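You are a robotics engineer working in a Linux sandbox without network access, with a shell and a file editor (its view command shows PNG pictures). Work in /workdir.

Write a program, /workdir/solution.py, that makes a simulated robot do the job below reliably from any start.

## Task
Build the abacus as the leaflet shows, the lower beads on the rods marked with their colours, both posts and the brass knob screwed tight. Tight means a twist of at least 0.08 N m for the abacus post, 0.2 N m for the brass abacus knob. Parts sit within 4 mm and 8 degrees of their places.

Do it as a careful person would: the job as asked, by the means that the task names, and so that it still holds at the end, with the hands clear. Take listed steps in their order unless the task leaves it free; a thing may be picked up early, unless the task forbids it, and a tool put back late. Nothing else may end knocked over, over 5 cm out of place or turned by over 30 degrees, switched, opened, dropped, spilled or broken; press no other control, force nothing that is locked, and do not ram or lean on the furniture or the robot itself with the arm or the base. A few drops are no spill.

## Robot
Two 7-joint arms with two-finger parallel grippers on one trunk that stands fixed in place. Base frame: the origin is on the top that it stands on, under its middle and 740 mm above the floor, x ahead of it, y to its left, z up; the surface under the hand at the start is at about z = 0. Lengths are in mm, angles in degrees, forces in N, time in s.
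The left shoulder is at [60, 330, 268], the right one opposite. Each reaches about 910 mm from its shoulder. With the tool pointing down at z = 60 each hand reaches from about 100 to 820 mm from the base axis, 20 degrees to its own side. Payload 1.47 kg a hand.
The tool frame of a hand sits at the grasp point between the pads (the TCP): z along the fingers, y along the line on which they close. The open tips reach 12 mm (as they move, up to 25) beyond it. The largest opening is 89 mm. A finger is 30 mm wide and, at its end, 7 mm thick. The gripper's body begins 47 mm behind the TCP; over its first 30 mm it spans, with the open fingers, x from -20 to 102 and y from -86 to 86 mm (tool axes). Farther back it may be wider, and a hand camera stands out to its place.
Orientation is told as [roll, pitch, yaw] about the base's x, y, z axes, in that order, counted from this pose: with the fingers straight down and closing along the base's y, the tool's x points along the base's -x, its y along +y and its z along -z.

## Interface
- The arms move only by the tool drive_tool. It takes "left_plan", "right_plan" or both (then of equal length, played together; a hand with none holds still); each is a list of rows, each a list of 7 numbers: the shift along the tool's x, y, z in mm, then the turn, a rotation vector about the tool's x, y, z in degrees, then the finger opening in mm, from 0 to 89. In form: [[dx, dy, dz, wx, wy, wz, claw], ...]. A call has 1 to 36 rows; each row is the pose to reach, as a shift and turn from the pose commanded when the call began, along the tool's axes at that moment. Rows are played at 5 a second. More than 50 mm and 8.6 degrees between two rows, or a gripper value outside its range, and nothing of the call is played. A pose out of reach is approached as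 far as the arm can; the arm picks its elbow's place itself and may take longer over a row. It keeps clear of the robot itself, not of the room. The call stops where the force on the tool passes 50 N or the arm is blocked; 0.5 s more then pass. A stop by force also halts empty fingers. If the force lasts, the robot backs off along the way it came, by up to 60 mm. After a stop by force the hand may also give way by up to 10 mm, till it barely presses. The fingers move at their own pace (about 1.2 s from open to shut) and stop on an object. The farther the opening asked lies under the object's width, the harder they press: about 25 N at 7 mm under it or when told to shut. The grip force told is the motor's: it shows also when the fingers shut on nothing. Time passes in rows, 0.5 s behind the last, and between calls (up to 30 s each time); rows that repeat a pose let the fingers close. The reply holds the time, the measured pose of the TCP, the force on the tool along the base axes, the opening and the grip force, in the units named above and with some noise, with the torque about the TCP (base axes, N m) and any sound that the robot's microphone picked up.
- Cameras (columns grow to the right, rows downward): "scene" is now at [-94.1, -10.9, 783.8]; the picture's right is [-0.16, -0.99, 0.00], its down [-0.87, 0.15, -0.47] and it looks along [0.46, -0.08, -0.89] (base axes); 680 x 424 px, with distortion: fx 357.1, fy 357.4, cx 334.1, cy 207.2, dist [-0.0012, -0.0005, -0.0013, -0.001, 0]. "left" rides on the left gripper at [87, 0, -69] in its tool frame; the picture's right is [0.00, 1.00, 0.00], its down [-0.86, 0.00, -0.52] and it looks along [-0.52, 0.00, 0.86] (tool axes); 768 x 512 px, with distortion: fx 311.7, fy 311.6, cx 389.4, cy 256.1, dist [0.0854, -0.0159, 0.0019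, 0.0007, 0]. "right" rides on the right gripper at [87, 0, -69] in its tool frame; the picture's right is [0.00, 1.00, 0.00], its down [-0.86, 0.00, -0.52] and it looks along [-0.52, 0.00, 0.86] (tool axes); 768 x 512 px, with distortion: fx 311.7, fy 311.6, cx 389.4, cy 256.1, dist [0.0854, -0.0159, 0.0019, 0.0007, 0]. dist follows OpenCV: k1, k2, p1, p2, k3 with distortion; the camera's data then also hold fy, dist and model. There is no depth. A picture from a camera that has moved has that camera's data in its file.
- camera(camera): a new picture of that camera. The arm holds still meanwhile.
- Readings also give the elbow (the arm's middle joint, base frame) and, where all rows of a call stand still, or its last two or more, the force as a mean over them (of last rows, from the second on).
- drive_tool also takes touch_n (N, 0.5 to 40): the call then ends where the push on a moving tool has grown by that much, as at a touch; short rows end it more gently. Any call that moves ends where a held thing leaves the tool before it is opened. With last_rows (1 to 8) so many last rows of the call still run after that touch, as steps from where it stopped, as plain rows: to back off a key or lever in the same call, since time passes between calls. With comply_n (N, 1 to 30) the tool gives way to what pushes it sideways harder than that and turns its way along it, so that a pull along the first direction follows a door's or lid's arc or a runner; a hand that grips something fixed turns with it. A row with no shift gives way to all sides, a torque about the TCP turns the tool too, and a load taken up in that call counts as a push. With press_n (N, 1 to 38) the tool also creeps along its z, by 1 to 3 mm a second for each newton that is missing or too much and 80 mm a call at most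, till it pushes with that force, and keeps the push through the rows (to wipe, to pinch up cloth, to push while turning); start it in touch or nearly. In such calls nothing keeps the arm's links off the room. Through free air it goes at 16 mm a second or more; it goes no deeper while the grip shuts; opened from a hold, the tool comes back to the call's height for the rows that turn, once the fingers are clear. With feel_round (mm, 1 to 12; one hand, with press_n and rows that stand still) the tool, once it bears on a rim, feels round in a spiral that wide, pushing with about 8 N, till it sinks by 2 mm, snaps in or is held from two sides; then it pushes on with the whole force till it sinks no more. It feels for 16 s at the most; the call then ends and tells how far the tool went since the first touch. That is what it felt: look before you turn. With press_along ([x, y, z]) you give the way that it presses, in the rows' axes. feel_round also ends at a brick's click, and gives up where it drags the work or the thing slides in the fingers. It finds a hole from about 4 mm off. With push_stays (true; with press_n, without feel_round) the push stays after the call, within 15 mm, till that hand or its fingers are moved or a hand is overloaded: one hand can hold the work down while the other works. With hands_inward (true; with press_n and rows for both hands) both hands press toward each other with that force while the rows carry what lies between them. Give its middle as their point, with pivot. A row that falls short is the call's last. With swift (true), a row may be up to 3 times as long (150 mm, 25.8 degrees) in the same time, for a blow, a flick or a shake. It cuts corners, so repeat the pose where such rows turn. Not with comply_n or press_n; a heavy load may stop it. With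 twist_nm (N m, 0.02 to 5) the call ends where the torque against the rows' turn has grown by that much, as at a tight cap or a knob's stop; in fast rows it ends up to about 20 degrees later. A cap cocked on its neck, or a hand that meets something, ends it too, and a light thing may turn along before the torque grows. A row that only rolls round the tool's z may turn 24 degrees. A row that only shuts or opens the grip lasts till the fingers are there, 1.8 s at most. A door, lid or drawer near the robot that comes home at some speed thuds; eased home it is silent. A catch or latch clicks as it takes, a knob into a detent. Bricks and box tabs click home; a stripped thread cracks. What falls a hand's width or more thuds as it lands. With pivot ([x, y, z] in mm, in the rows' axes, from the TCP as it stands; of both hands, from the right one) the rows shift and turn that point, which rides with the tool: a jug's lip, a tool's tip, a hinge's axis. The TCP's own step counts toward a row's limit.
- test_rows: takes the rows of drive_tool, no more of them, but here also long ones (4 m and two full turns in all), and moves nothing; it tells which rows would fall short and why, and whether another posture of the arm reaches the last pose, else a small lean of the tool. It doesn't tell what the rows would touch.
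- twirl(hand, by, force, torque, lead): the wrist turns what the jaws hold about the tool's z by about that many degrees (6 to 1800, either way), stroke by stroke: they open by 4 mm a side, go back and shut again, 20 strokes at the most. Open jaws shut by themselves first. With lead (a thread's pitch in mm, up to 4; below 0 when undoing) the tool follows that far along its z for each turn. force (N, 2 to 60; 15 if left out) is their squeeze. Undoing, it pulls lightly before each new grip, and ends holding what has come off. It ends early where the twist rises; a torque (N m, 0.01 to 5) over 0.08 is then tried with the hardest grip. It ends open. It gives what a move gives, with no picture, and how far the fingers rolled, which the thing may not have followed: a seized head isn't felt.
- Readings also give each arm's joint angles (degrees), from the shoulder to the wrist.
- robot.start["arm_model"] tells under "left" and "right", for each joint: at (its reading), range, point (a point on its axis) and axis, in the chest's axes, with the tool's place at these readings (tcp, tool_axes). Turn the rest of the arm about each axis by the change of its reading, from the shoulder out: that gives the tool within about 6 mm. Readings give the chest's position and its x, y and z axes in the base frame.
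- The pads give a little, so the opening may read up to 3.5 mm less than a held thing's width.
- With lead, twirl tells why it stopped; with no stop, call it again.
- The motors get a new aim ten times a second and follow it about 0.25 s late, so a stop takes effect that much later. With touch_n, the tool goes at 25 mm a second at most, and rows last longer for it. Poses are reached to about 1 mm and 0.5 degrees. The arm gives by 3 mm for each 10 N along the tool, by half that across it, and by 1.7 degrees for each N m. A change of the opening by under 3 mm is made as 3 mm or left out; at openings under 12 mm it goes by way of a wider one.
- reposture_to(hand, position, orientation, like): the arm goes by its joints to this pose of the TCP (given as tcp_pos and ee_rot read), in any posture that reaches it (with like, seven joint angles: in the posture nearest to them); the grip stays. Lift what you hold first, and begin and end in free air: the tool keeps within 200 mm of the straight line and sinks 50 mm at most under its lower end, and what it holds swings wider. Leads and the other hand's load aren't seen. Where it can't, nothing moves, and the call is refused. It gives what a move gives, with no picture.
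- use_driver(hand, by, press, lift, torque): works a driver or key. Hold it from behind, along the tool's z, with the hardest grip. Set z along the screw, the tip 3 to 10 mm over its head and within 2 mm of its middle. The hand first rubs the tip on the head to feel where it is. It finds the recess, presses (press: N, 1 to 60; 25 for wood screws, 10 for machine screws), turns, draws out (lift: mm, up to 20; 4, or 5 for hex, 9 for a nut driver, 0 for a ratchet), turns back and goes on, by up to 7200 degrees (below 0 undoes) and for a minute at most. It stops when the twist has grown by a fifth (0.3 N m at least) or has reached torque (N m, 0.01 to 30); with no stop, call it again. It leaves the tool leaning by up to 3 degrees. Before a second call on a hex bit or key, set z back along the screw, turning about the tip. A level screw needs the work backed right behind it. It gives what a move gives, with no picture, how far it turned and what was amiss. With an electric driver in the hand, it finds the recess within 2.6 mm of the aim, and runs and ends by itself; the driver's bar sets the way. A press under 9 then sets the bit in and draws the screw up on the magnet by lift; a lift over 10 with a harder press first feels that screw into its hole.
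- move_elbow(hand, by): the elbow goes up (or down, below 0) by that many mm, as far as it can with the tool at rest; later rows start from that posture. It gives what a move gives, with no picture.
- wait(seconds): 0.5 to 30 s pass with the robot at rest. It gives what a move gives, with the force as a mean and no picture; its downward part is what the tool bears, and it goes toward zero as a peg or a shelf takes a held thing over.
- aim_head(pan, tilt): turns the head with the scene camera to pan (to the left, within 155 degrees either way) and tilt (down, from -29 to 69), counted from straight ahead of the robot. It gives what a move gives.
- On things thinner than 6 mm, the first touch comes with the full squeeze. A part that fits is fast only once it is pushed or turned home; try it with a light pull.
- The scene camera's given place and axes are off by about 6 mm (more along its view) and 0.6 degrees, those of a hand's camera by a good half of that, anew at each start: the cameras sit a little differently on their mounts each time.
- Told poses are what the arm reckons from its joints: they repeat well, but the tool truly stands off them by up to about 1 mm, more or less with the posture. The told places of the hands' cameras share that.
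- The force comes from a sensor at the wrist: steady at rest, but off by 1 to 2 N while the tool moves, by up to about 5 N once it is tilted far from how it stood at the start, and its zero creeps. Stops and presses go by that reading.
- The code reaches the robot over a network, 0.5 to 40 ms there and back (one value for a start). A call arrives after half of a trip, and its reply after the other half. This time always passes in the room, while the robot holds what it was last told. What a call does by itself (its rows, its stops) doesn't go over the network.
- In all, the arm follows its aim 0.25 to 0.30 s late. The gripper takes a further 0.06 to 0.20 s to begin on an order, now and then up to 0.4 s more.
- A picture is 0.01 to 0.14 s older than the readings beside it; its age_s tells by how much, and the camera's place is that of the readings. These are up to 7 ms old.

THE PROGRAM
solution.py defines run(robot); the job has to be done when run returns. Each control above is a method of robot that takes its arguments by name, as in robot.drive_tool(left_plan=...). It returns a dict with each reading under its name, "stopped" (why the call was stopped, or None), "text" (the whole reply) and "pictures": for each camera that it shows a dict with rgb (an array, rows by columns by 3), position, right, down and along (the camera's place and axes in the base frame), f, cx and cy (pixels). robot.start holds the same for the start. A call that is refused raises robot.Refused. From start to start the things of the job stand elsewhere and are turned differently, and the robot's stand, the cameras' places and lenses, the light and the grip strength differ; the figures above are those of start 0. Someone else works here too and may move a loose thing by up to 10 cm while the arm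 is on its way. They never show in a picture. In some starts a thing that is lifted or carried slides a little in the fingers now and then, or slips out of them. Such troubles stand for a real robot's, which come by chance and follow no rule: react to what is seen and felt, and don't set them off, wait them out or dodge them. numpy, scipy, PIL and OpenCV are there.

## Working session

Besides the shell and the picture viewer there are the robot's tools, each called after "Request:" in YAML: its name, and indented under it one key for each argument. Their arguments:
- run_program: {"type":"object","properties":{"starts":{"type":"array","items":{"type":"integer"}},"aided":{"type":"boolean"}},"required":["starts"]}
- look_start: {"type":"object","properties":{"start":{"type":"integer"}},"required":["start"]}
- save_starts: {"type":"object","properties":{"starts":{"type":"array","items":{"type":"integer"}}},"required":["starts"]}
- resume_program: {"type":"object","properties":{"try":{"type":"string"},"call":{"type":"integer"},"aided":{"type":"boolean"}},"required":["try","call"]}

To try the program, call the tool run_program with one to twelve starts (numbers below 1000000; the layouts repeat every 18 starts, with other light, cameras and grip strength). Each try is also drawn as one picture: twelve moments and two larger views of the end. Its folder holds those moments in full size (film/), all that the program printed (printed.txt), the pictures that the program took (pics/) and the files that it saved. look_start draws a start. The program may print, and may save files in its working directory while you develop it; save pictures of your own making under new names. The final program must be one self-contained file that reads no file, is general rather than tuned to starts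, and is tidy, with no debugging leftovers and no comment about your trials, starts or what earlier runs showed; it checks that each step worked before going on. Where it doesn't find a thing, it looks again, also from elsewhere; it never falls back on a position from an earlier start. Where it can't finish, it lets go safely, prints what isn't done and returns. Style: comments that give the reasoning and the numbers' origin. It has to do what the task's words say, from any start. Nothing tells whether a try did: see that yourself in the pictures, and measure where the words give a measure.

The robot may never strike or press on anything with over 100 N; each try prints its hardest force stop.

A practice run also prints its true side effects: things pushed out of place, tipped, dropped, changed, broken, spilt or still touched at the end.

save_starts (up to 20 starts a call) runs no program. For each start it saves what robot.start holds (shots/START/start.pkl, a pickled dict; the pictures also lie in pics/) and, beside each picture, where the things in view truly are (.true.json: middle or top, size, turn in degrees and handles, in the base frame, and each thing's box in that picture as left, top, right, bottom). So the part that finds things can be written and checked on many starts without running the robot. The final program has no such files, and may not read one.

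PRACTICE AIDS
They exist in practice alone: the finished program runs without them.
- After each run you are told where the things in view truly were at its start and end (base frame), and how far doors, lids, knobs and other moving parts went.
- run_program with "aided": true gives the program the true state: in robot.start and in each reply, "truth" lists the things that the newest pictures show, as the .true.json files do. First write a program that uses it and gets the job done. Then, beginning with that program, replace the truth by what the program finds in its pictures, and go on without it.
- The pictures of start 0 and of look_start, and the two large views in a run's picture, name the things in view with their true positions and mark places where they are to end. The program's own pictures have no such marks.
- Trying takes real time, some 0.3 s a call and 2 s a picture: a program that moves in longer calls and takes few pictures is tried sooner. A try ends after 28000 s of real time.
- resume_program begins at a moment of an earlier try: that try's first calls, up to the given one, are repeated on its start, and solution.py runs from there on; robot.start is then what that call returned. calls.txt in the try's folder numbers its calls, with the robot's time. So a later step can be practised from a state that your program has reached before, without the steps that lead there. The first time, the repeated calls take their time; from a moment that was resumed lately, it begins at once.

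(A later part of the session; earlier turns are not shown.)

```bash
cd /workdir; cat src/b2_parts.py src/c_arm.py
```

```text
def scan(view, tone, stencil, centre, span, cell, yaws=(0,), least=.4):
    """Places on the table where a footprint is filled with a tone and its surroundings are not.

    stencil: length, width and corner radius of the footprint, and the heights at which it is looked for.
    Returns (score, pose) pairs, the best first.
    """
    length, width, corner, heights = stencil
    half = np.array([length, width]) / 2
    pad = int((norm(half - corner) + corner) / cell) + 7
    xs, ys = (c + cell * np.arange(-int(s / cell) - pad, int(s / cell) + pad + 1) for c, s in zip(centre, span))
    ground = np.stack(np.meshgrid(xs, ys, [0.], indexing='ij'), -1)[:, :, 0]
    shown = view.free * view.tones[tone]
    filled = np.mean([view.sample(shown, view.project(ground + z * UP)) for z in heights], 0)
    if filled.max() < least:
        return []
    around = cell * np.stack(np.meshgrid(*[np.arange(-pad, pad + 1)] * 2, indexing='ij'), -1)
    scores = []
    for yaw in yaws:
        d = rim_distance(around @ rot(z=yaw)[:2, :2], half, corner)
        inside, outside = d < -2.5, (d > 2 * cell) & (d < 5 * cell)
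        kernel = (inside / inside.sum() - outside / outside.sum()).astype(np.float32)
        scores.append(cv2.filter2D(filled, -1, kernel)[pad:-pad, pad:-pad])
    best, turn = np.max(scores, 0), np.argmax(scores, 0)
    size = 2 * int(max(width, 30) / 2 / cell) + 1
    peaks = np.argwhere((best > least) & (best == cv2.dilate(best, np.ones((size, size), np.uint8))))
    found = [(float(best[i, j]), flat(xs[i + pad], ys[j + pad], yaws[turn[i, j]])) for i, j in peaks]
    return sorted(found, key=lambda pair: -pair[0])


# ------------------------------------------------------------------------------------- parts
# All sizes were measured in calibrated pictures.  A part's axes sit at the middle of its
# underside, x along its length.

def lathe(*profile, x=0.):
    """Vertices of a turned piece from (diameter, height) pairs."""
    return np.vstack([corners(drum(d, z, z, x))[:24] for d, z in profile])


# prisms: its bulk.  pieces: the outlines to fit.  tone, stencil: what scan looks for.
# width: what the fingers close on.  hold: height of the TCP over its underside when gripped.
Shape = namedtuple('Shape', 'prisms pieces tone stencil width hold')

RODS, POST_HOLES = (-44, 0, 44), (-81, 81)
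ROD_TIPS = (192, 206, 192)
STRIP_TOP, BEAM_SEAT, RAIL_SEAT, KNOB_SEAT = 32, 130, 180, 194
POST_SEAT = 21          # underside of a post's stud when it is screwed home
POST_IN_STAND = 9
BEAD_HEIGHT = 20
LOW_HOLD = 26.5         # the finger tips then clear the table by 2 mm
COLOURS = ('green', 'yellow', 'blue', 'red')
BARS = ('beam', 'rail')


def bar(width, height, tone, holes):
    prism = block(190, width, 0, height)
    pieces = [(corners(prism), tone)] + [(lathe((d, height), x=x), None) for x, d in holes]
    return Shape([prism], pieces, tone, (190, width, 0, [height - 4]), width, LOW_HOLD)


SHAPES = {colour: Shape([drum(36, 0, 20)], [(lathe((18, 0), (36, 6), (36, 14), (18, 20)), colour)],
                        colour, (36, 36, 18, [10]), 36, LOW_HOLD) for colour in COLOURS}
SHAPES['knob'] = Shape([drum(28, 0, 16)], [(lathe((27.6, 0), (27.6, 14.3), (26.2, 15)), 'yellow')],
                       'yellow', (27, 27, 13.5, [8]), 27.5, LOW_HOLD)
SHAPES['beam'] = bar(26, 12, 'white', [(x, 7) for x in RODS] + [(x, 11) for x in POST_HOLES])
SHAPES['rail'] = bar(30, 14, 'dark', [(x, 7) for x in RODS + POST_HOLES])
SHAPES['post'] = Shape([drum(6, 0, 11), drum(16, 11, 109), drum(10, 109, 170)],
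                       [(lathe((16, 11), (16, 109)), 'dim'), (lathe((10, 109), (10, 159)), 'dim')],
                       'dark', (16, 16, 8, range(25, 165, 18)), 10, 159)

LABELS = [block(34.4, 20.4, 16.2, 16.2, x, -29) for x in RODS]
PLATE_PIECES = [(corners(block(219, 89, 0, 14.3, corner=12)), 'black')] + [(corners(x), 'bright') for x in LABELS]
# Rods and holes are faint, so they only refine a fit; the rods reach up close to the camera.
ROD_PIECES = ([(lathe((6.1, STRIP_TOP), (6.1, 185.5), (1.5, 192), x=x), None) for x in RODS[::2]]
              + [(lathe((6, STRIP_TOP), (6, 204), (4, 206)), None)]
              + [(lathe((7.1, STRIP_TOP), x=x), None) for x in POST_HOLES])
BASE_PRISMS = ([block(220, 90, 0, 16, corner=12), block(190, 30, 16, STRIP_TOP)]
               + [drum(6, STRIP_TOP, tip, x) for x, tip in zip(RODS, ROD_TIPS)])

TABLE_HALF = np.array([440., 650.])
# The leaflet is an A3 sheet that leans back by 30 degrees from its lower edge.
LEAFLET = (Pose([74, 0, 129], rot(y=30)), np.array([.5, 210, 148.5]), 0.)
ON_TABLE = [8, 8, 0, 0, 0, 6]       # a part that lies flat may only shift and turn

# -------------------------------------------------------------------------------------- arms

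# Balls (x ahead, y inward, z up from the shoulder, radius) round the links of the upright arm,
# by the joint that they follow.  The link lengths are those of arm_model, the girths from pictures.
LINK_BALLS = {
    1: [(0, 0, 0, 62), (0, 62, 0, 62), (0, 68, 70, 55), (0, 60, 135, 58), (0, 0, 140, 58), (0, 0, 210, 52)],
    2: [(52, 40, 293, 62), (52, -40, 293, 62)],
    3: [(-25, 0, 380, 58), (-25, 0, 450, 52), (-25, 0, 520, 52), (-25, 0, 580, 52)],
    5: [(-25, 25, 635, 50), (-25, -25, 635, 50), (-101, 0, 625, 48), (-101, 0, 670, 44)],
}
UPPER_ARM = 8           # so many of these balls belong to the upper arm

# Balls in the tool's axes round the gripper's body, the box on its back, its camera and its flange.
HAND_BALLS = np.array(
    [(x, y, -61, 15) for x in (-13, 13) for y in (-38, -13, 13, 38)]
    + [(0, y, z, r) for y in (-22, 22) for z, r in ((-80, 33), (-108, 36), (-135, 39))]
    + [(-42, y, z, 17) for y in (-8, 8) for z in (-93, -112)]
    + [(92, 0, -68, 21), (92, 0, -92, 22), (60, 0, -115, 18), (0, 0, -175, 52)], float)

# The head's mast: foot, neck, plate, and the pole that leans back from the plate.
MAST = [drum(96, 0, 55), drum(70, 55, 100), block(184, 56, 98, 112, x=-18),
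        (Pose([-66, 0, 462], rot(y=-8.1)), np.array([22., 22., 362.]), 0.)]
COLUMN = [drum(128, 0, 16), drum(108, 0, 268), block(50, 50, 10, 70, x=-70)]
TRUNK_MARGIN = 3

PARK = np.array([0., -10, 0, 35, 0, 40, 0])         # upright, out of the other arm's way
LOOKOUT = np.array([0., -25, 0, 85, 0, 120, 0])     # the hand points down from 550 above the table


def tip_reach(gap):
    """How far the finger tips stand beyond the TCP: 25 when nearly shut, 12 when wide open."""
    return 25 - 13 * (max(gap - 20, 0) / 69) ** 2


def hand_balls(gap):
    """Balls round the hand at this opening: thin tips, pads, the flaring linkage, then the body."""
    tip, y, knuckle = tip_reach(gap), gap / 2, 40 + .37 * gap
    finger = [(x, y + 3.6, tip - z, 3.7) for x in np.linspace(-11.5, 11.5, 5) for z in (3.7, 9)]
    finger += [(x, y + 6.5, tip - z, 7) for x in (-9, 0, 9) for z in (17, 26, 35, 44)]
    finger += [(0, *at, 15) for at in np.linspace((y + 14, tip - 50), (knuckle, -50), 3)]
    return np.vstack([finger, np.array(finger) * [1, -1, 1, 1], HAND_BALLS])


class Chain:
    """The kinematics of one arm, for many postures at once."""

    def __init__(self, model, chest):
        self.limits = np.array(model['range'], float)
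        self.points = np.array(model['point']) + chest
        self.axes = np.array(model['axis']) / norm(model['axis'])[:, None]
        self.tool = Pose(np.array(model['tcp']) + chest, orthonormal(model['tool_axes']).T)
        # Restate the model for the posture with all joints at zero.
        Rs, ts = self.links(-np.array(model['at'], float))
        self.points = np.einsum('jab,jb->ja', Rs[0], self.points) + ts[0]
        self.axes = np.einsum('jab,jb->ja', Rs[0], self.axes)
        self.tool = Pose(ts[0, 6], Rs[0, 6]) @ self.tool
        self.shoulder = self.points[1]
        inward = np.array([1, -np.sign(self.shoulder[1]), 1])
        self.joint_of = np.array([j for j, balls in LINK_BALLS.items() for _ in balls])
        balls = np.vstack(list(LINK_BALLS.values())).astype(float)
        self.centres, self.radii = self.shoulder + balls[:, :3] * inward, balls[:, 3]

    def links(self, q):
        q = np.atleast_2d(q)
        R, t, Rs, ts = np.tile(np.eye(3), (len(q), 1, 1)), np.zeros((len(q), 3)), [], []
        for j in range(7):
            hinge = R @ self.points[j] + t
            R = R @ Rotation.from_rotvec(np.radians(q[:, j, None]) * self.axes[j]).as_matrix()
            t = hinge - R @ self.points[j]
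            Rs.append(R)
            ts.append(t)
        return np.stack(Rs, 1), np.stack(ts, 1)

    def tool_at(self, q):
        Rs, ts = self.links(q)
        return Rs[:, 6] @ self.tool.p + ts[:, 6], Rs[:, 6] @ self.tool.R

    def balls(self, q, on_tool):
        """Centres (postures x balls x 3) and radii of the links' balls, then of those on the tool."""
        Rs, ts = self.links(q)
        arm = np.einsum('nkab,kb->nka', Rs[:, self.joint_of], self.centres) + ts[:, self.joint_of]
        hand = np.einsum('nab,kb->nka', Rs[:, 6], self.tool(on_tool[:, :3])) + ts[:, 6, None]
        return np.hstack([arm, hand]), np.r_[self.radii, on_tool[:, 3]]

    def solve(self, poses, seed=None, swivel=0.):
        """Joint angles for the poses, and which of them are reached within the joints' ranges.

        From a seed all joints move as little as they can, as the robot's own do on a straight line.
        Without one the third is held, so that the elbow stands above the line to the hand or swivelled.
        """
        p, R = np.array([x.p for x in poses]), np.array([x.R for x in poses])
        if seed is None:
            wrist = p - 247 * R[:, :, 2] - self.shoulder
            q = np.tile([0., 10, swivel, 110, 0, 60, 0], (len(p), 1))
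            q[:, 0] = np.degrees(np.arctan2(wrist[:, 1], wrist[:, 0])) * self.axes[0, 2] - swivel
            left = self.tool_at(q)[1].transpose(0, 2, 1) @ R
            q[:, 6] = np.degrees(np.arctan2(left[:, 1, 0], left[:, 0, 0])) * self.axes[6, 2]
        else:
            q = np.array(np.broadcast_to(seed, (len(p), 7)))
        for _ in range(25):     # damped least squares; 300 mm weigh as much as a radian
            Rs, ts = self.links(q)
            tcp = Rs[:, 6] @ self.tool.p + ts[:, 6]
            turn = Rotation.from_matrix(R @ (Rs[:, 6] @ self.tool.R).transpose(0, 2, 1)).as_rotvec()
            error = np.hstack([(p - tcp) / 300, turn])
            if np.abs(error).max() < 1e-4:
                break
            axes = np.einsum('njab,jb->nja', Rs, self.axes)
            levers = tcp[:, None] - np.einsum('njab,jb->nja', Rs, self.points) - ts
            J = np.concatenate([np.cross(axes, levers) / 300, axes], 2)
            J[:, 2] *= seed is not None
            step = (J @ np.linalg.solve(J.transpose(0, 2, 1) @ J + 2e-3 * np.eye(6), error[..., None]))[..., 0]
            q += np.degrees(step / np.maximum(1, np.abs(step).max(1, keepdims=True) / .5))
        q[:, ::2] = (q[:, ::2] + 180) % 360 - 180
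        # Near the last joint's stops the arm starts to swing its elbow aside, and a nearly
        # straight elbow leaves no room for corrections.
        spare = np.minimum(q - self.limits[:, 0], self.limits[:, 1] - q)
        return q, (np.abs(error).max(1) < 2e-3) & (spare > [5, 5, 5, 3, 5, 5, 18]).all(1) & (q[:, 3] > 30)
```

```bash
cd /workdir; cat src/c2_bench.py
```

```text
# ------------------------------------------------------------------------- what stands where

class Part:
    def __init__(self, kind, pose, error=1., evidence=0.):
        self.kind, self.shape, self.pose = kind, SHAPES[kind], pose
        self.error, self.evidence = error, evidence
        self.refused = []       # tool poses from which the robot would not grip it


def find_sheet(views, sheet, tone, xs, ys, band):
    """The place of a large flat rectangle, by the tone just inside and just outside its rim."""
    own, half, _ = sheet
    a = np.arange(0, 2 * np.pi, .1)
    way = np.zeros((len(a), 3))
    way[:, half > 1] = np.clip(1.5 * np.stack([np.cos(a), np.sin(a)], 1), -1, 1)
    grid = np.stack(np.meshgrid(xs, ys, [0.]), -1).reshape(-1, 1, 3)
    score = 0
    for view in views:
        inner, outer = (view.project(grid + own(way * (half + k * band))) for k in (-1, 1))
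        contrast = view.sample(view.tones[tone], inner) - view.sample(view.tones[tone], outer)
        score = score + (contrast * view.sample(view.free, inner) * view.sample(view.free, outer)).mean(1)
    if score.max() < .15 * len(views):
        return None
    return fit([(corners(sheet), tone)], Pose(grid[score.argmax(), 0]), views, [20, 20, 0, 0, 0, 2], 8)[0]


class Bench:
    """The room and the parts, as last seen."""

    def __init__(self, shoulders):
        self.shoulders = shoulders
        self.table = NEAR_TABLE
        self.leaflet = self.base = self.stand = None
        self.loose = []         # parts on the table or in the stand
        self.built = []         # (kind, pose in the base's axes) of what is mounted

    def find_room(self, views):
        top = find_sheet(views, block(*2 * TABLE_HALF, 0, 0), 'top',
                         np.arange(100, 520, 12), np.arange(-400, 400, 12), 25)
        if top is not None:
            self.table = top, TABLE_HALF
        self.leaflet = find_sheet(views, LEAFLET, 'white', np.arange(300, 800, 8), np.arange(-500, 500, 8), 12)
        return top is not None

    def trunk(self, margin):
        solids = Solids().add(Pose(), MAST, margin)
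        for shoulder in self.shoulders:
            solids.add(flat(*shoulder[:2]), COLUMN, margin)
        return solids

    def furniture(self, margin):
        solids = Solids()
        if self.leaflet is not None:
            own, half, _ = LEAFLET      # thickened backward, to take in its rear flap
            solids.add(self.leaflet, [(own @ Pose([50, 0, 0]), half + [50, 0, 0], 0.)], margin + 6)
        if self.stand is not None:
            solids.add(self.stand, [block(112, 42, 0, 20)], margin / 3)
        return solids

    def walls(self):
        """The panelling stands close behind the table; at the sides there is a gap of about 100."""
        if self.table is NEAR_TABLE:
            return Solids()
        pose, (x, y) = self.table
        return Solids().add(pose, [block(400, 4000, -50, 2000, x=x + 200)]
                            + [block(4000, 400, -50, 2000, y=side * (y + 285)) for side in (-1, 1)], 10)

    def abacus(self, margin):
        solids = Solids()
        if self.base is not None:
            solids.add(self.base, BASE_PRISMS, margin)
            for kind, seat in self.built:
                solids.add(self.base @ seat, SHAPES[kind].prisms, margin)
        return solids

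    def obstacles(self, but=None, wide=0.):
        """All that the arm must clear in the room; wide adds to the margins of what is tall."""
        solids = Solids(self.furniture(8 + wide).items + self.walls().items + self.abacus(3 + wide).items)
        for part in self.loose:
            if part is not but:
                solids.add(part.pose, part.shape.prisms, 1 + min(part.error, 4) + wide * (part.kind == 'post'))
        return solids

    def extent(self):
        return self.table[0].p[:2], self.table[1]

    def on_table(self, point, inset=0.):
        pose, half = self.table
        return (np.abs(pose.inv()(point)[..., :2]) < half - inset).all(-1)

    def built_balls(self, base):
        return np.vstack([np.zeros((0, 4))] + [(base @ seat).carry(balls_round(SHAPES[kind].prisms))
                                               for kind, seat in self.built])

    def fit_base(self, view, pose, reach):
        """The base's pose from one view, starting nearby, and how well that view bears it out."""
        view = view.without(self.built_balls(pose))
        pose, support, _ = fit(PLATE_PIECES, pose, [view], ON_TABLE, reach)
        if self.base is None:       # only the labels tell its ends apart
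            support = (support + fit(PLATE_PIECES[1:], pose, [view], np.zeros(6), 2)[1]) / 2
        return fit(PLATE_PIECES + ROD_PIECES, pose, [view], ON_TABLE, 2.5)[0], support

    def find_base(self, view):
        """Follows the base in a view, or searches the table for it; returns whether it was seen."""
        best = self.fit_base(view, self.base, 9) if self.base else (None, 0.)
        if best[1] < .6:
            for _, pose in scan(view, 'black', (220, 90, 12, [12]), *self.extent(), 6, range(0, 180, 9), .2)[:3]:
                if self.on_table(pose.p) and self.trunk(0).distance(pose.p[None])[0] > 30:
                    for shift, turn in itertools.product((0, -9, 9), (0, 180)):
                        start = pose @ flat(shift, 0, turn)
                        if best[1] < .8 and (self.base is None or self.base.near(start, 200, 90)):
                            best = max(best, self.fit_base(view, start, 9), key=lambda pair: pair[1])
        if best[1] > .55:
            self.base = best[0]
        return best[1] > .55

    def label_colours(self, views):
        """Which colour is marked before each rod."""
        spots = np.stack(np.meshgrid(np.linspace(-15, 15, 7), np.linspace(-8, 8, 5), [0.]), -1).reshape(-1, 3)

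        def shown(label, colour):
            return sum(v.sample(v.tones[colour], v.project((self.base @ label[0])(spots))[None]).mean() for v in views)
        return max(itertools.permutations(COLOURS[:3]), key=lambda order: sum(map(shown, LABELS, order)))

    def detect(self, view, kinds, centre, span):
        """The loose parts in a view, from a coarse scan that an outline fit then has to bear out."""
        screens = Solids(self.trunk(0).items + self.furniture(0).items + self.abacus(2).items[:2]
                         + self.abacus(2).items[len(BASE_PRISMS):])
        found = []
        for kind in kinds:
            shape = SHAPES[kind]
            long = kind in BARS
            for score, pose in scan(view, shape.tone, shape.stencil, centre, span, 4.5 if long else 3,
                                    range(0, 180, 6) if long else (0,), .3)[:10]:
                middle = pose.p + np.mean(shape.stencil[3]) * UP
                way = middle - view.pose.p
                steep = -way[2] / norm(way)
                if steep < .33 or not self.on_table(pose.p, 10) or screens.hide(view.pose.p, middle):
                    continue
                pose = pose.moved(POST_IN_STAND * UP * (kind == 'post'))
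                scale = norm(way) / view.focal[0]       # mm per pixel
                pose, support, _ = fit([piece for piece in shape.pieces if piece[1]], pose, [view],
                                       ON_TABLE[:5] + [6 * long], max(3, (14 if kind == 'post' else 7) / scale))
                if long:        # the holes place a bar along its length
                    pose = fit(shape.pieces, pose, [view], ON_TABLE, 2.5)[0]
                if support > .5 and support + score > (1.35 if long else 1.15):
                    found.append(Part(kind, pose, view.error + scale / steep, support + score - 1))
        # One thing can pass for several of its tone; the best supported reading explains the others.
        parts = []
        for part in sorted(found, key=lambda part: -part.evidence):
            rivals = Solids()
            for other in parts:
                if other.shape.tone == part.shape.tone:
                    rivals.add(other.pose, other.shape.prisms, 1)
            if not rivals.hide(view.pose.p, part.pose.p + np.mean(part.shape.stencil[3]) * UP):
                parts.append(part)
        return parts

    def observe(self, view, kinds, around=None):
        """Brings the loose parts up to date from a view; returns those that it shows."""
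        shown = []
        for part in self.detect(view, kinds, *(self.extent() if around is None else (around[:2], (190, 190)))):
            old = min((x for x in self.loose if x not in shown and x.shape.tone == part.shape.tone),
                      key=lambda x: norm(x.pose.p - part.pose.p), default=None)
            apart = norm(old.pose.p - part.pose.p) if old else np.inf
            if old is None or apart > 14 + part.error + old.error:
                self.loose.append(part)
                shown.append(part)
                continue
            if part.error < 1.3 * old.error or apart > 2 * (part.error + old.error):
                old.kind, old.shape, old.pose, old.error = part.kind, part.shape, part.pose, part.error
            old.evidence += part.evidence
            shown.append(old)
        # A part is gone where its place shows bare table.
        for part in [x for x in self.loose if x not in shown and view.error < 6]:
            spots = np.array([(x, y, z) for x in (-5, 0, 5) for y in (-5, 0, 5) for z in part.shape.stencil[3]])
            if view.sample(view.free * view.tones['table'], view.project(part.pose(spots))[None]).mean() > .75:
                self.loose.remove(part)
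        for a, b in itertools.combinations([part.pose.p for part in self.loose if part.kind == 'post'], 2):
            if abs(norm(a - b) - 60) < 8:       # the stand's holes are 60 apart
                self.stand = flat(*(a + b)[:2] / 2, np.degrees(np.arctan2(*(a - b)[1::-1])))
        return shown
```

```bash
cd /workdir; cat src/d_hand.py; cat dev/logwrap.py; cat tmp/dv.py
```

```text
# ------------------------------------------------------------------------------------ moving

class Setback(Exception):
    """A step did not go as planned; the job looks again and repeats it."""


# A way in along the tool's z.  goal: the tool's pose at its end.  q: the posture there.
# length: how far back the way is clear.
Approach = namedtuple('Approach', 'cost hand goal q length')


def backed(pose, length):
    return pose @ Pose(-length * UP)


class Hand:
    """One arm with its gripper and its camera."""

    def __init__(self, rig, side, chain):
        self.rig, self.side, self.chain = rig, side, chain
        self.mount, self.error = MOUNT, 6.      # the camera's place on the tool and its uncertainty
        self.claw = 89.                         # the opening asked for
        self.held = None                        # a Part whose pose is in the tool's axes
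        self.exit = None                        # where the way that it came in by begins

    def reading(self, name):
        return np.array(self.rig.readings[f'{self.side}_{name}'])

    @property
    def pose(self):
        turn = Rotation.from_euler('xyz', self.reading('ee_rot'), degrees=True)
        return Pose(self.reading('tcp_pos'), turn.as_matrix() @ DOWN)

    @property
    def q(self):
        return self.reading('joint angles')

    @property
    def other(self):
        return next(hand for hand in self.rig.hands if hand is not self)

    def roll(self, q):
        """The last joint's angle, counted about the tool's z."""
        return q[6] * self.chain.axes[6, 2]

    def holds(self):
        """The pads give, so the opening reads up to 3.5 less than the part's width."""
        return self.held is not None and -4.5 < self.reading('finger_gap') - self.held.shape.width < 2.5

    def load(self):
        return self.held.pose.carry(balls_round(self.held.shape.prisms)) if self.held else np.zeros((0, 4))

    def balls(self):
        """Balls round the links and the hand as they stand; the fingers' come before the body's."""
        centres, radii = self.chain.balls(self.q, np.zeros((0, 4)))
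        return np.vstack([np.c_[centres[0], radii], self.pose.carry(hand_balls(self.reading('finger_gap')))])

    def clearance(self, q, on_tool, room):
        """For each posture, the least distance to the room and the robot; below 0 also under the table."""
        centres, radii = self.chain.balls(q, on_tool)
        body = self.rig.bench.trunk(TRUNK_MARGIN)
        body.add(Pose(), [drum(2 * r, z - r, z + r, x, y) for x, y, z, r in self.other.balls() if r > 30], 12)
        upper, outer = slice(UPPER_ARM), slice(UPPER_ARM + 2, None)
        own = norm(centres[:, outer, None] - centres[:, None, upper]) - radii[upper] - 5
        robot = (np.minimum(own.min(2), body.distance(centres[:, outer])) - radii[outer]).min(1)
        gaps = np.minimum((room.distance(centres) - radii).min(1), robot)
        floor = (centres[..., 2] - radii * np.where(radii > 10, 1.2, 1))[:, :len(radii) - len(self.load())].min(1)
        return np.where(floor < 0, np.minimum(floor, gaps), gaps)

    def approaches(self, goals, costs, on_tool, room, least=60, longest=240, swivels=(0,)):
        """The ways in to those of the goals that can be reached; roomy, long and near ones cost less."""
        q, alive = (np.concatenate(x) for x in zip(*(self.chain.solve(goals, swivel=x) for x in swivels)))
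        goals = list(goals) * len(swivels)
        costs = (np.add.outer(np.abs(swivels) / 6, costs).ravel() + .08 * np.abs(q - self.q).max(1)
                 + 20 * ramp(np.abs(q[:, 5]), 20, 5))       # a straight wrist has to spin for small moves
        back, cramped, lengths = q.copy(), np.zeros(len(q)), np.zeros(len(q))
        for length in range(0, longest + 1, 30):
            k = np.flatnonzero(alive)
            if not len(k):
                break
            before = back[k]
            back[k], reached = self.chain.solve([backed(goals[i], length) for i in k], before)
            gaps = self.clearance(back[k], on_tool, room)
            alive[k] = reached & (gaps > 0) & (np.abs(back[k] - before).max(1) < 25)
            cramped[k] = np.maximum(cramped[k], alive[k] * 1.5 * (12 - gaps))
            alive[np.argsort(np.where(alive, costs + cramped, np.inf))[80:]] = False
            lengths[alive] = length
        costs += cramped + .06 * (longest - lengths)
        return [Approach(costs[i], self, goals[i], q[i], lengths[i]) for i in np.flatnonzero(lengths >= least)]

    def rows(self, poses, step):
        """Rows through the poses.  They count from the measured pose, which takes out the arm's lag."""
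        rows, last = [], np.zeros(6)
        for pose in poses:
            move = self.pose.step_to(pose)
            count = int(max(norm((move - last)[:3]) / step, norm((move - last)[3:]) / 8)) + 1
            rows += [[*row.tolist(), float(self.claw)] for row in np.linspace(last, move, count + 1)[1:]]
            last = move
        return {f'{self.side}_plan': rows}

    def line(self, *poses, step=45.):
        stopped = self.rig.call('drive_tool', **self.rows(poses, step))
        if stopped:
            raise Setback(stopped)

    def feel(self, *poses, step):
        """A slow move that ends at a touch; the force reads up to 2 N off while the tool moves."""
        return self.rig.call('drive_tool', **self.rows(poses, step), touch_n=5)

    def set_claw(self, claw):
        self.claw = claw
        self.rig.call('drive_tool', **{f'{self.side}_plan': [[0, 0, 0, 0, 0, 0, float(claw)]]})

    def leave(self):
        """Backs out along the tool's z, gently at first."""
        if self.exit is not None:
            length = -self.pose.inv()(self.exit.p)[2]
            if length > 5:
                self.line(*[backed(self.pose, x) for x in (8, 26, length) if x <= length])
            self.exit = None

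    def go(self, pose, seed, but=None):
        """To a pose, in the posture like the seed: straight where that is short and clear."""
        if self.pose.near(pose, 1.5, 1):
            return
        q = self.chain.solve([pose], seed)[0][0]
        if np.abs(q - self.q).max() < 60:
            start, step = self.pose, self.pose.step_to(pose)
            path, reached = self.chain.solve([start.nudged(step * k) for k in np.linspace(0, 1, 13)[1:]], self.q)
            if reached.all() and self.clearance(path, self.bulk(), self.rig.bench.obstacles(but)).min() > -2:
                return self.line(pose)
        self.travel(q, pose)

    def bulk(self):
        return np.vstack([hand_balls(float(self.reading('finger_gap'))), self.load()])

    def route(self, goal, barred):
        """The shortest chain of postures to the goal whose legs, straight in the joints, are clear."""
        room = self.rig.bench.obstacles(wide=15).add(Pose(), [block(4000, 4000, 0, 25)], 10)
        stops = [self.q, goal]
        for end in (self.q, goal):
            (p,), (R,) = self.chain.tool_at(end)
            raised, reached = self.chain.solve([Pose(p + rise * UP, R) for rise in (130, 260)], end)
            stops += [*raised[reached], np.r_[end[0], LOOKOUT[1:6], end[6]], np.r_[0, LOOKOUT[1:6], end[6]],
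                      np.r_[end[0], 0, 0, 80, 0, 100, end[6]]]
        bulk = self.bulk()
        # An end that lies within a margin may only be left or entered, not passed along.
        tight = np.minimum(self.clearance(np.array(stops), bulk, room), 0) * (np.arange(len(stops)) < 2)

        @functools.cache
        def clear(a, b):
            share = np.linspace(0, 1, int(np.abs(stops[b] - stops[a])[:6].max() / 2.5) + 14)
            need = np.interp(share, [0, .1, .4, .6, .9, 1], [tight[a], tight[a], 0, 0, tight[b], tight[b]]) - 2
            return (not any(np.abs(np.r_[stops[a], stops[b]] - leg).max() < 5 for leg in barred)
                    and (self.clearance(stops[a] + np.outer(share, stops[b] - stops[a]), bulk, room) > need).all())

        routes = [(0, *vias, 1) for n in range(4) for vias in itertools.permutations(range(2, len(stops)), n)]
        for route in sorted(routes, key=lambda r: sum(np.abs(stops[a] - stops[b]).max() + 30 for a, b in zip(r, r[1:]))):
            if all(clear(*leg) for leg in zip(route, route[1:])):
                return [stops[k] for k in route[1:]]
        raise Setback(f'no clear way for the {self.side} arm')

    def travel(self, goal, pose=None):
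        """To a posture; the pose, if given, makes up for the error of the arm's model."""
        self.leave()
        barred = []
        while pose is not None or np.abs(goal - self.q).max() > 12:
            try:
                for q in self.route(goal, barred):
                    aim = pose if pose and q is goal else Pose(*(x[0] for x in self.chain.tool_at(q)))
                    turn = Rotation.from_matrix(aim.R @ DOWN).as_euler('xyz', degrees=True)
                    stopped = self.rig.call('reposture_to', hand=self.side, position=aim.p.tolist(),
                                            orientation=turn.tolist(), like=q.tolist())
                    if stopped:
                        raise Setback(stopped)
                return
            except self.rig.robot.Refused as refusal:
                barred.append(np.r_[self.q, q])
                if len(barred) > 6:
                    raise Setback(str(refusal))


class Rig:
    """The robot with its newest readings, and what it knows of the bench."""

    def __init__(self, robot):
        self.robot, self.readings = robot, robot.start
        chest = np.array(robot.start['chest position'])
        self.hands = [Hand(self, side, Chain(robot.start['arm_model'][side], chest)) for side in ('left', 'right')]
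        self.bench = Bench([hand.chain.shoulder for hand in self.hands])

    def call(self, control, **arguments):
        """Runs a control; returns why it stopped early, if it did."""
        self.readings = getattr(self.robot, control)(**arguments)
        return self.readings['stopped']

    def picture(self, hand=None):
        """A view from a hand's camera, else from the head's."""
        self.call('wait', seconds=.5)       # a picture is older than the readings, so all must be at rest
        name = hand.side if hand else 'scene'
        picture = self.robot.camera(camera=name)['pictures'][name]
        if hand is None:
            return View(picture, self.bench.table, np.vstack([x.balls() for x in self.hands]))
        robot = np.vstack([hand.other.balls(), hand.balls()[:-len(HAND_BALLS)]]) + [0, 0, 0, 1.5]
        return View(picture, self.bench.table, robot, hand.pose @ hand.mount, hand.error)

# ================= development logging (not part of the final program)
import pickle as _pk, time as _time, traceback as _tb, builtins as _bi, os as _os
np.set_printoptions(suppress=True, precision=1, linewidth=220)
_F = None; _N = [0, 0]; _T0 = _time.time(); _RIG = []
def L(*a):
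    global _F
    if _F is None: _F = open('log.txt', 'w')
    _bi.print(f"{_RIG[0].readings['clock']:7.1f}" if _RIG else '', *a, file=_F, flush=True)
def print(*a):
    L('PRINT', *a); _bi.print(round(_RIG[0].readings['clock']) if _RIG else 0, *[str(x)[:110] for x in a])
def _ps(p): return 'None' if p is None else f"{np.round(p.p,1)}{np.round(Rotation.from_matrix(p.R).as_euler('xyz',degrees=True),1)}"
_call = Rig.call
def _call2(self, control, **kw):
    if not _RIG: _RIG.append(self)
    try: s = _call(self, control, **kw)
    except self.robot.Refused as e:
        L('REFUSED', control, kw.get('hand'), np.round(kw.get('like', [0])), e); raise
    r = self.readings
    if control == 'wait': return s
    h = kw.get('hand') or ('left' if 'left_plan' in kw else 'right')
    L(f"  {control[:6]}{'*' if 'touch_n' in kw else ' '} {h[0]} {r[h+'_tcp_pos']} {r[h+'_ee_rot']} g{r[h+'_finger_gap']} F{r[h+'_force']} q{np.round(r[h+'_joint angles']).astype(int).tolist()}",
      {k: r[k] for k in ('heard', 'fingers rolled', 'strokes') if r.get(k)} or '', ('STOP ' + s[:150]) if s else '',
      ('OFFLIKE ' + str(np.round(kw['like']))) if 'like' in kw and np.abs(np.array(kw['like']) - r[h+'_joint angles']).max() > 20 else '')
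    return s
Rig.call = _call2
_pic = Rig.picture
def _pic2(self, hand=None):
    got = {}; cam = self.robot.camera
    class Spy:
        def __getattr__(s, n, r=self.robot):
            if n != 'camera': return getattr(r, n)
            def f(**k): got.update(cam(**k)); return got
            return f
    real = self.robot; self.robot = Spy()
    try: v = _pic(self, hand)
    finally: self.robot = real
    _N[0] += 1; name = hand.side if hand else 'scene'; b = self.bench; pp = lambda p: None if p is None else (p.p, p.R)
    pic = dict(got['pictures'][name]); pic['png'] = cv2.imencode('.png', pic.pop('rgb'))[1]
    _pk.dump({'pic': pic, 'cam': name, 'read': {k: x for k, x in self.readings.items() if k not in ('pictures', 'truth')}, 'truth': got.get('truth'),
              'mount': pp(hand.mount) if hand else None, 'error': v.error, 'table': (pp(b.table[0]), b.table[1]), 'base': pp(b.base), 'leaflet': pp(b.leaflet), 'stand': pp(b.stand),
              'built': [(k, pp(p)) for k, p in b.built], 'loose': [(x.kind, pp(x.pose), x.error, x.evidence) for x in b.loose],
              'held': (hand.held.kind, pp(hand.held.pose)) if hand and hand.held else None, 'by': _tb.extract_stack()[-2].name}, open(f'p{_N[0]:03d}.pkl', 'wb'))
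    L(f'  PIC {_N[0]} {name} {_tb.extract_stack()[-2].name}')
    return v
Rig.picture = _pic2
_fit = fit
def fit(pieces, pose, views, free, reach=6, mount=None):
    r = _fit(pieces, pose, views, free, reach, mount); by = _tb.extract_stack(limit=2)[0].name
    if by in ('measure', 'is_seated', 'calibrate', 'in_hand'): L(f'    fit {by} sup {r[1]:.2f} step {pose.step_to(r[0])}', r[2] if mount else '')
    return r
def _trace(cls, name, show):
    f = getattr(cls, name)
    def g(self, *a, **k):
        t = _time.process_time()
        r = f(self, *a, **k); L(f'{name}:', show(self, a, r), f'({_time.process_time()-t:.1f}s)'); return r
    setattr(cls, name, g)
_trace(Bench, 'find_room', lambda s, a, r: f'{r} {_ps(s.table[0])} {_ps(s.leaflet)}')
_trace(Bench, 'find_base', lambda s, a, r: f'{r} {_ps(s.base)}')
_trace(Bench, 'fit_base', lambda s, a, r: f'{r[1]:.2f}')
_trace(Bench, 'observe', lambda s, a, r: f'{len(r)} shown of {len(s.loose)}')
_trace(Job, 'survey', lambda s, a, r: [(x.kind, *np.round(x.pose.p[:2]).astype(int).tolist(), round(float(x.evidence), 1)) for x in s.bench.loose])
_trace(Job, 'best_grip', lambda s, a, r: r[0] and f'{r[0].kind} {_ps(r[0].pose)} ev {r[0].evidence:.1f} {r[1].hand.side} cost {r[1].cost:.0f} len {r[1].length} {_ps(Pose(r[1].goal.p, r[1].goal.R @ DOWN))}')
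_trace(Job, 'measure', lambda s, a, r: f'{r} held {_ps(Pose(a[0].held.pose.p, a[0].held.pose.R @ DOWN))}')
_trace(Job, 'insert', lambda s, a, r: f'{a[1]} at {_ps(s.bench.base.inv() @ a[0].pose @ a[0].held.pose)}')
_trace(Job, 'mount', lambda s, a, r: f'DONE {a[0]} {a[1].p} real {_time.time()-_T0:.0f}')
_run = run
def run(robot):
    tr = robot.test_rows
    class Spy:
        def __getattr__(s, n):
            if n != 'test_rows': return getattr(robot, n)
            def f(**k):
                r = tr(**k); L('  test_rows', r['text'][:300]); return r
            return f
    try: _run(Spy())
    except Exception: L(_tb.format_exc()); _bi.print(_tb.format_exc()[-900:])
import pickle,sys,glob,os,time
for f in ('a_geom','b_vision','b2_parts','c_arm','c2_bench','d_hand','e_job'):
    if os.path.exists(f'/workdir/src/{f}.py'): exec(compile(open(f'/workdir/src/{f}.py').read(),f'/workdir/src/{f}.py','exec'))
np.set_printoptions(suppress=True,precision=2,linewidth=160)
S0=pickle.load(open('/workdir/shots/0/start.pkl','rb'))
CH={h:Chain(S0['arm_model'][h],np.array(S0['chest position'])) for h in('left','right')}
def toolpose(r,h): return Pose(r[h+'_tcp_pos'],Rotation.from_euler('xyz',r[h+'_ee_rot'],degrees=True).as_matrix()@DOWN)
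def load(f,table=NEAR_TABLE,mount=None):
    d=pickle.load(open(f,'rb')); r=d['read']
    if 'png' in d['pic']: d['pic']['rgb']=cv2.imdecode(d['pic']['png'],1)
    B=[]; pose=None; err=12.; tool=None
    if 'mount' in d and mount is None and d['mount'] is not None: mount=Pose(*d['mount']); 
    if 'table' in d: table=(Pose(*d['table'][0]),d['table'][1])
    for h in CH:
        t=toolpose(r,h); own=np.linalg.norm(np.array(d['pic']['position'])-t.p)<130
        hb=hand_balls(r[h+'_finger_gap'])
        if own: hb=hb[:-len(HAND_BALLS)]; pose=t@(mount or MOUNT); err=.5 if mount else 6.; tool=t
        c,rad=CH[h].balls(r[h+'_joint angles'],np.zeros((0,4))); B+= [np.c_[c[0],rad],t.carry(hb)]
    B=np.vstack(B)+[0,0,0,1.5]
    v=View(d['pic'],table,B,pose,d.get('error',err)); v.rgb=d['pic']['rgb'].astype(np.float32); v.tool=tool; v.d=d
    return v
COL={'red':(0,0,255),'green':(0,200,0),'blue':(255,60,0),'yellow':(0,230,255),'white':(255,255,255),'dark':(0,0,0),'table':(110,130,140)}
def classes(v):
    im=sum(v.tones[k][...,None]*np.array(c) for k,c in COL.items()); im=im*(v.free[...,None])+(1-v.free[...,None])*(im*.5+np.array([100,0,100]))
    return im.clip(0,255).astype(np.uint8)
def bgr(v,g=.7): return (255*(v.rgb[:,:,::-1]/255)**g).astype(np.uint8).copy()
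def draw(im,v,pieces,pose,col=(255,0,255),s=1,o=(0,0)):
    for vert,t in pieces:
        _,px,n=v.outline(vert,pose)
        for p in px: cv2.circle(im,(int(round((p[0]-o[0]+.5)*s-.5)),int(round((p[1]-o[1]+.5)*s-.5))),0 if s<2 else 1,col,-1)
def sheet(ims,out,cols=2,size=(768,512)):
    ims=[cv2.resize(i,size) if i.shape[1::-1]!=size else i for i in ims]
    while len(ims)%cols: ims.append(ims[0]*0)
    cv2.imwrite(out,np.vstack([np.hstack(ims[j:j+cols]) for j in range(0,len(ims),cols)]))
LOG=[]
```

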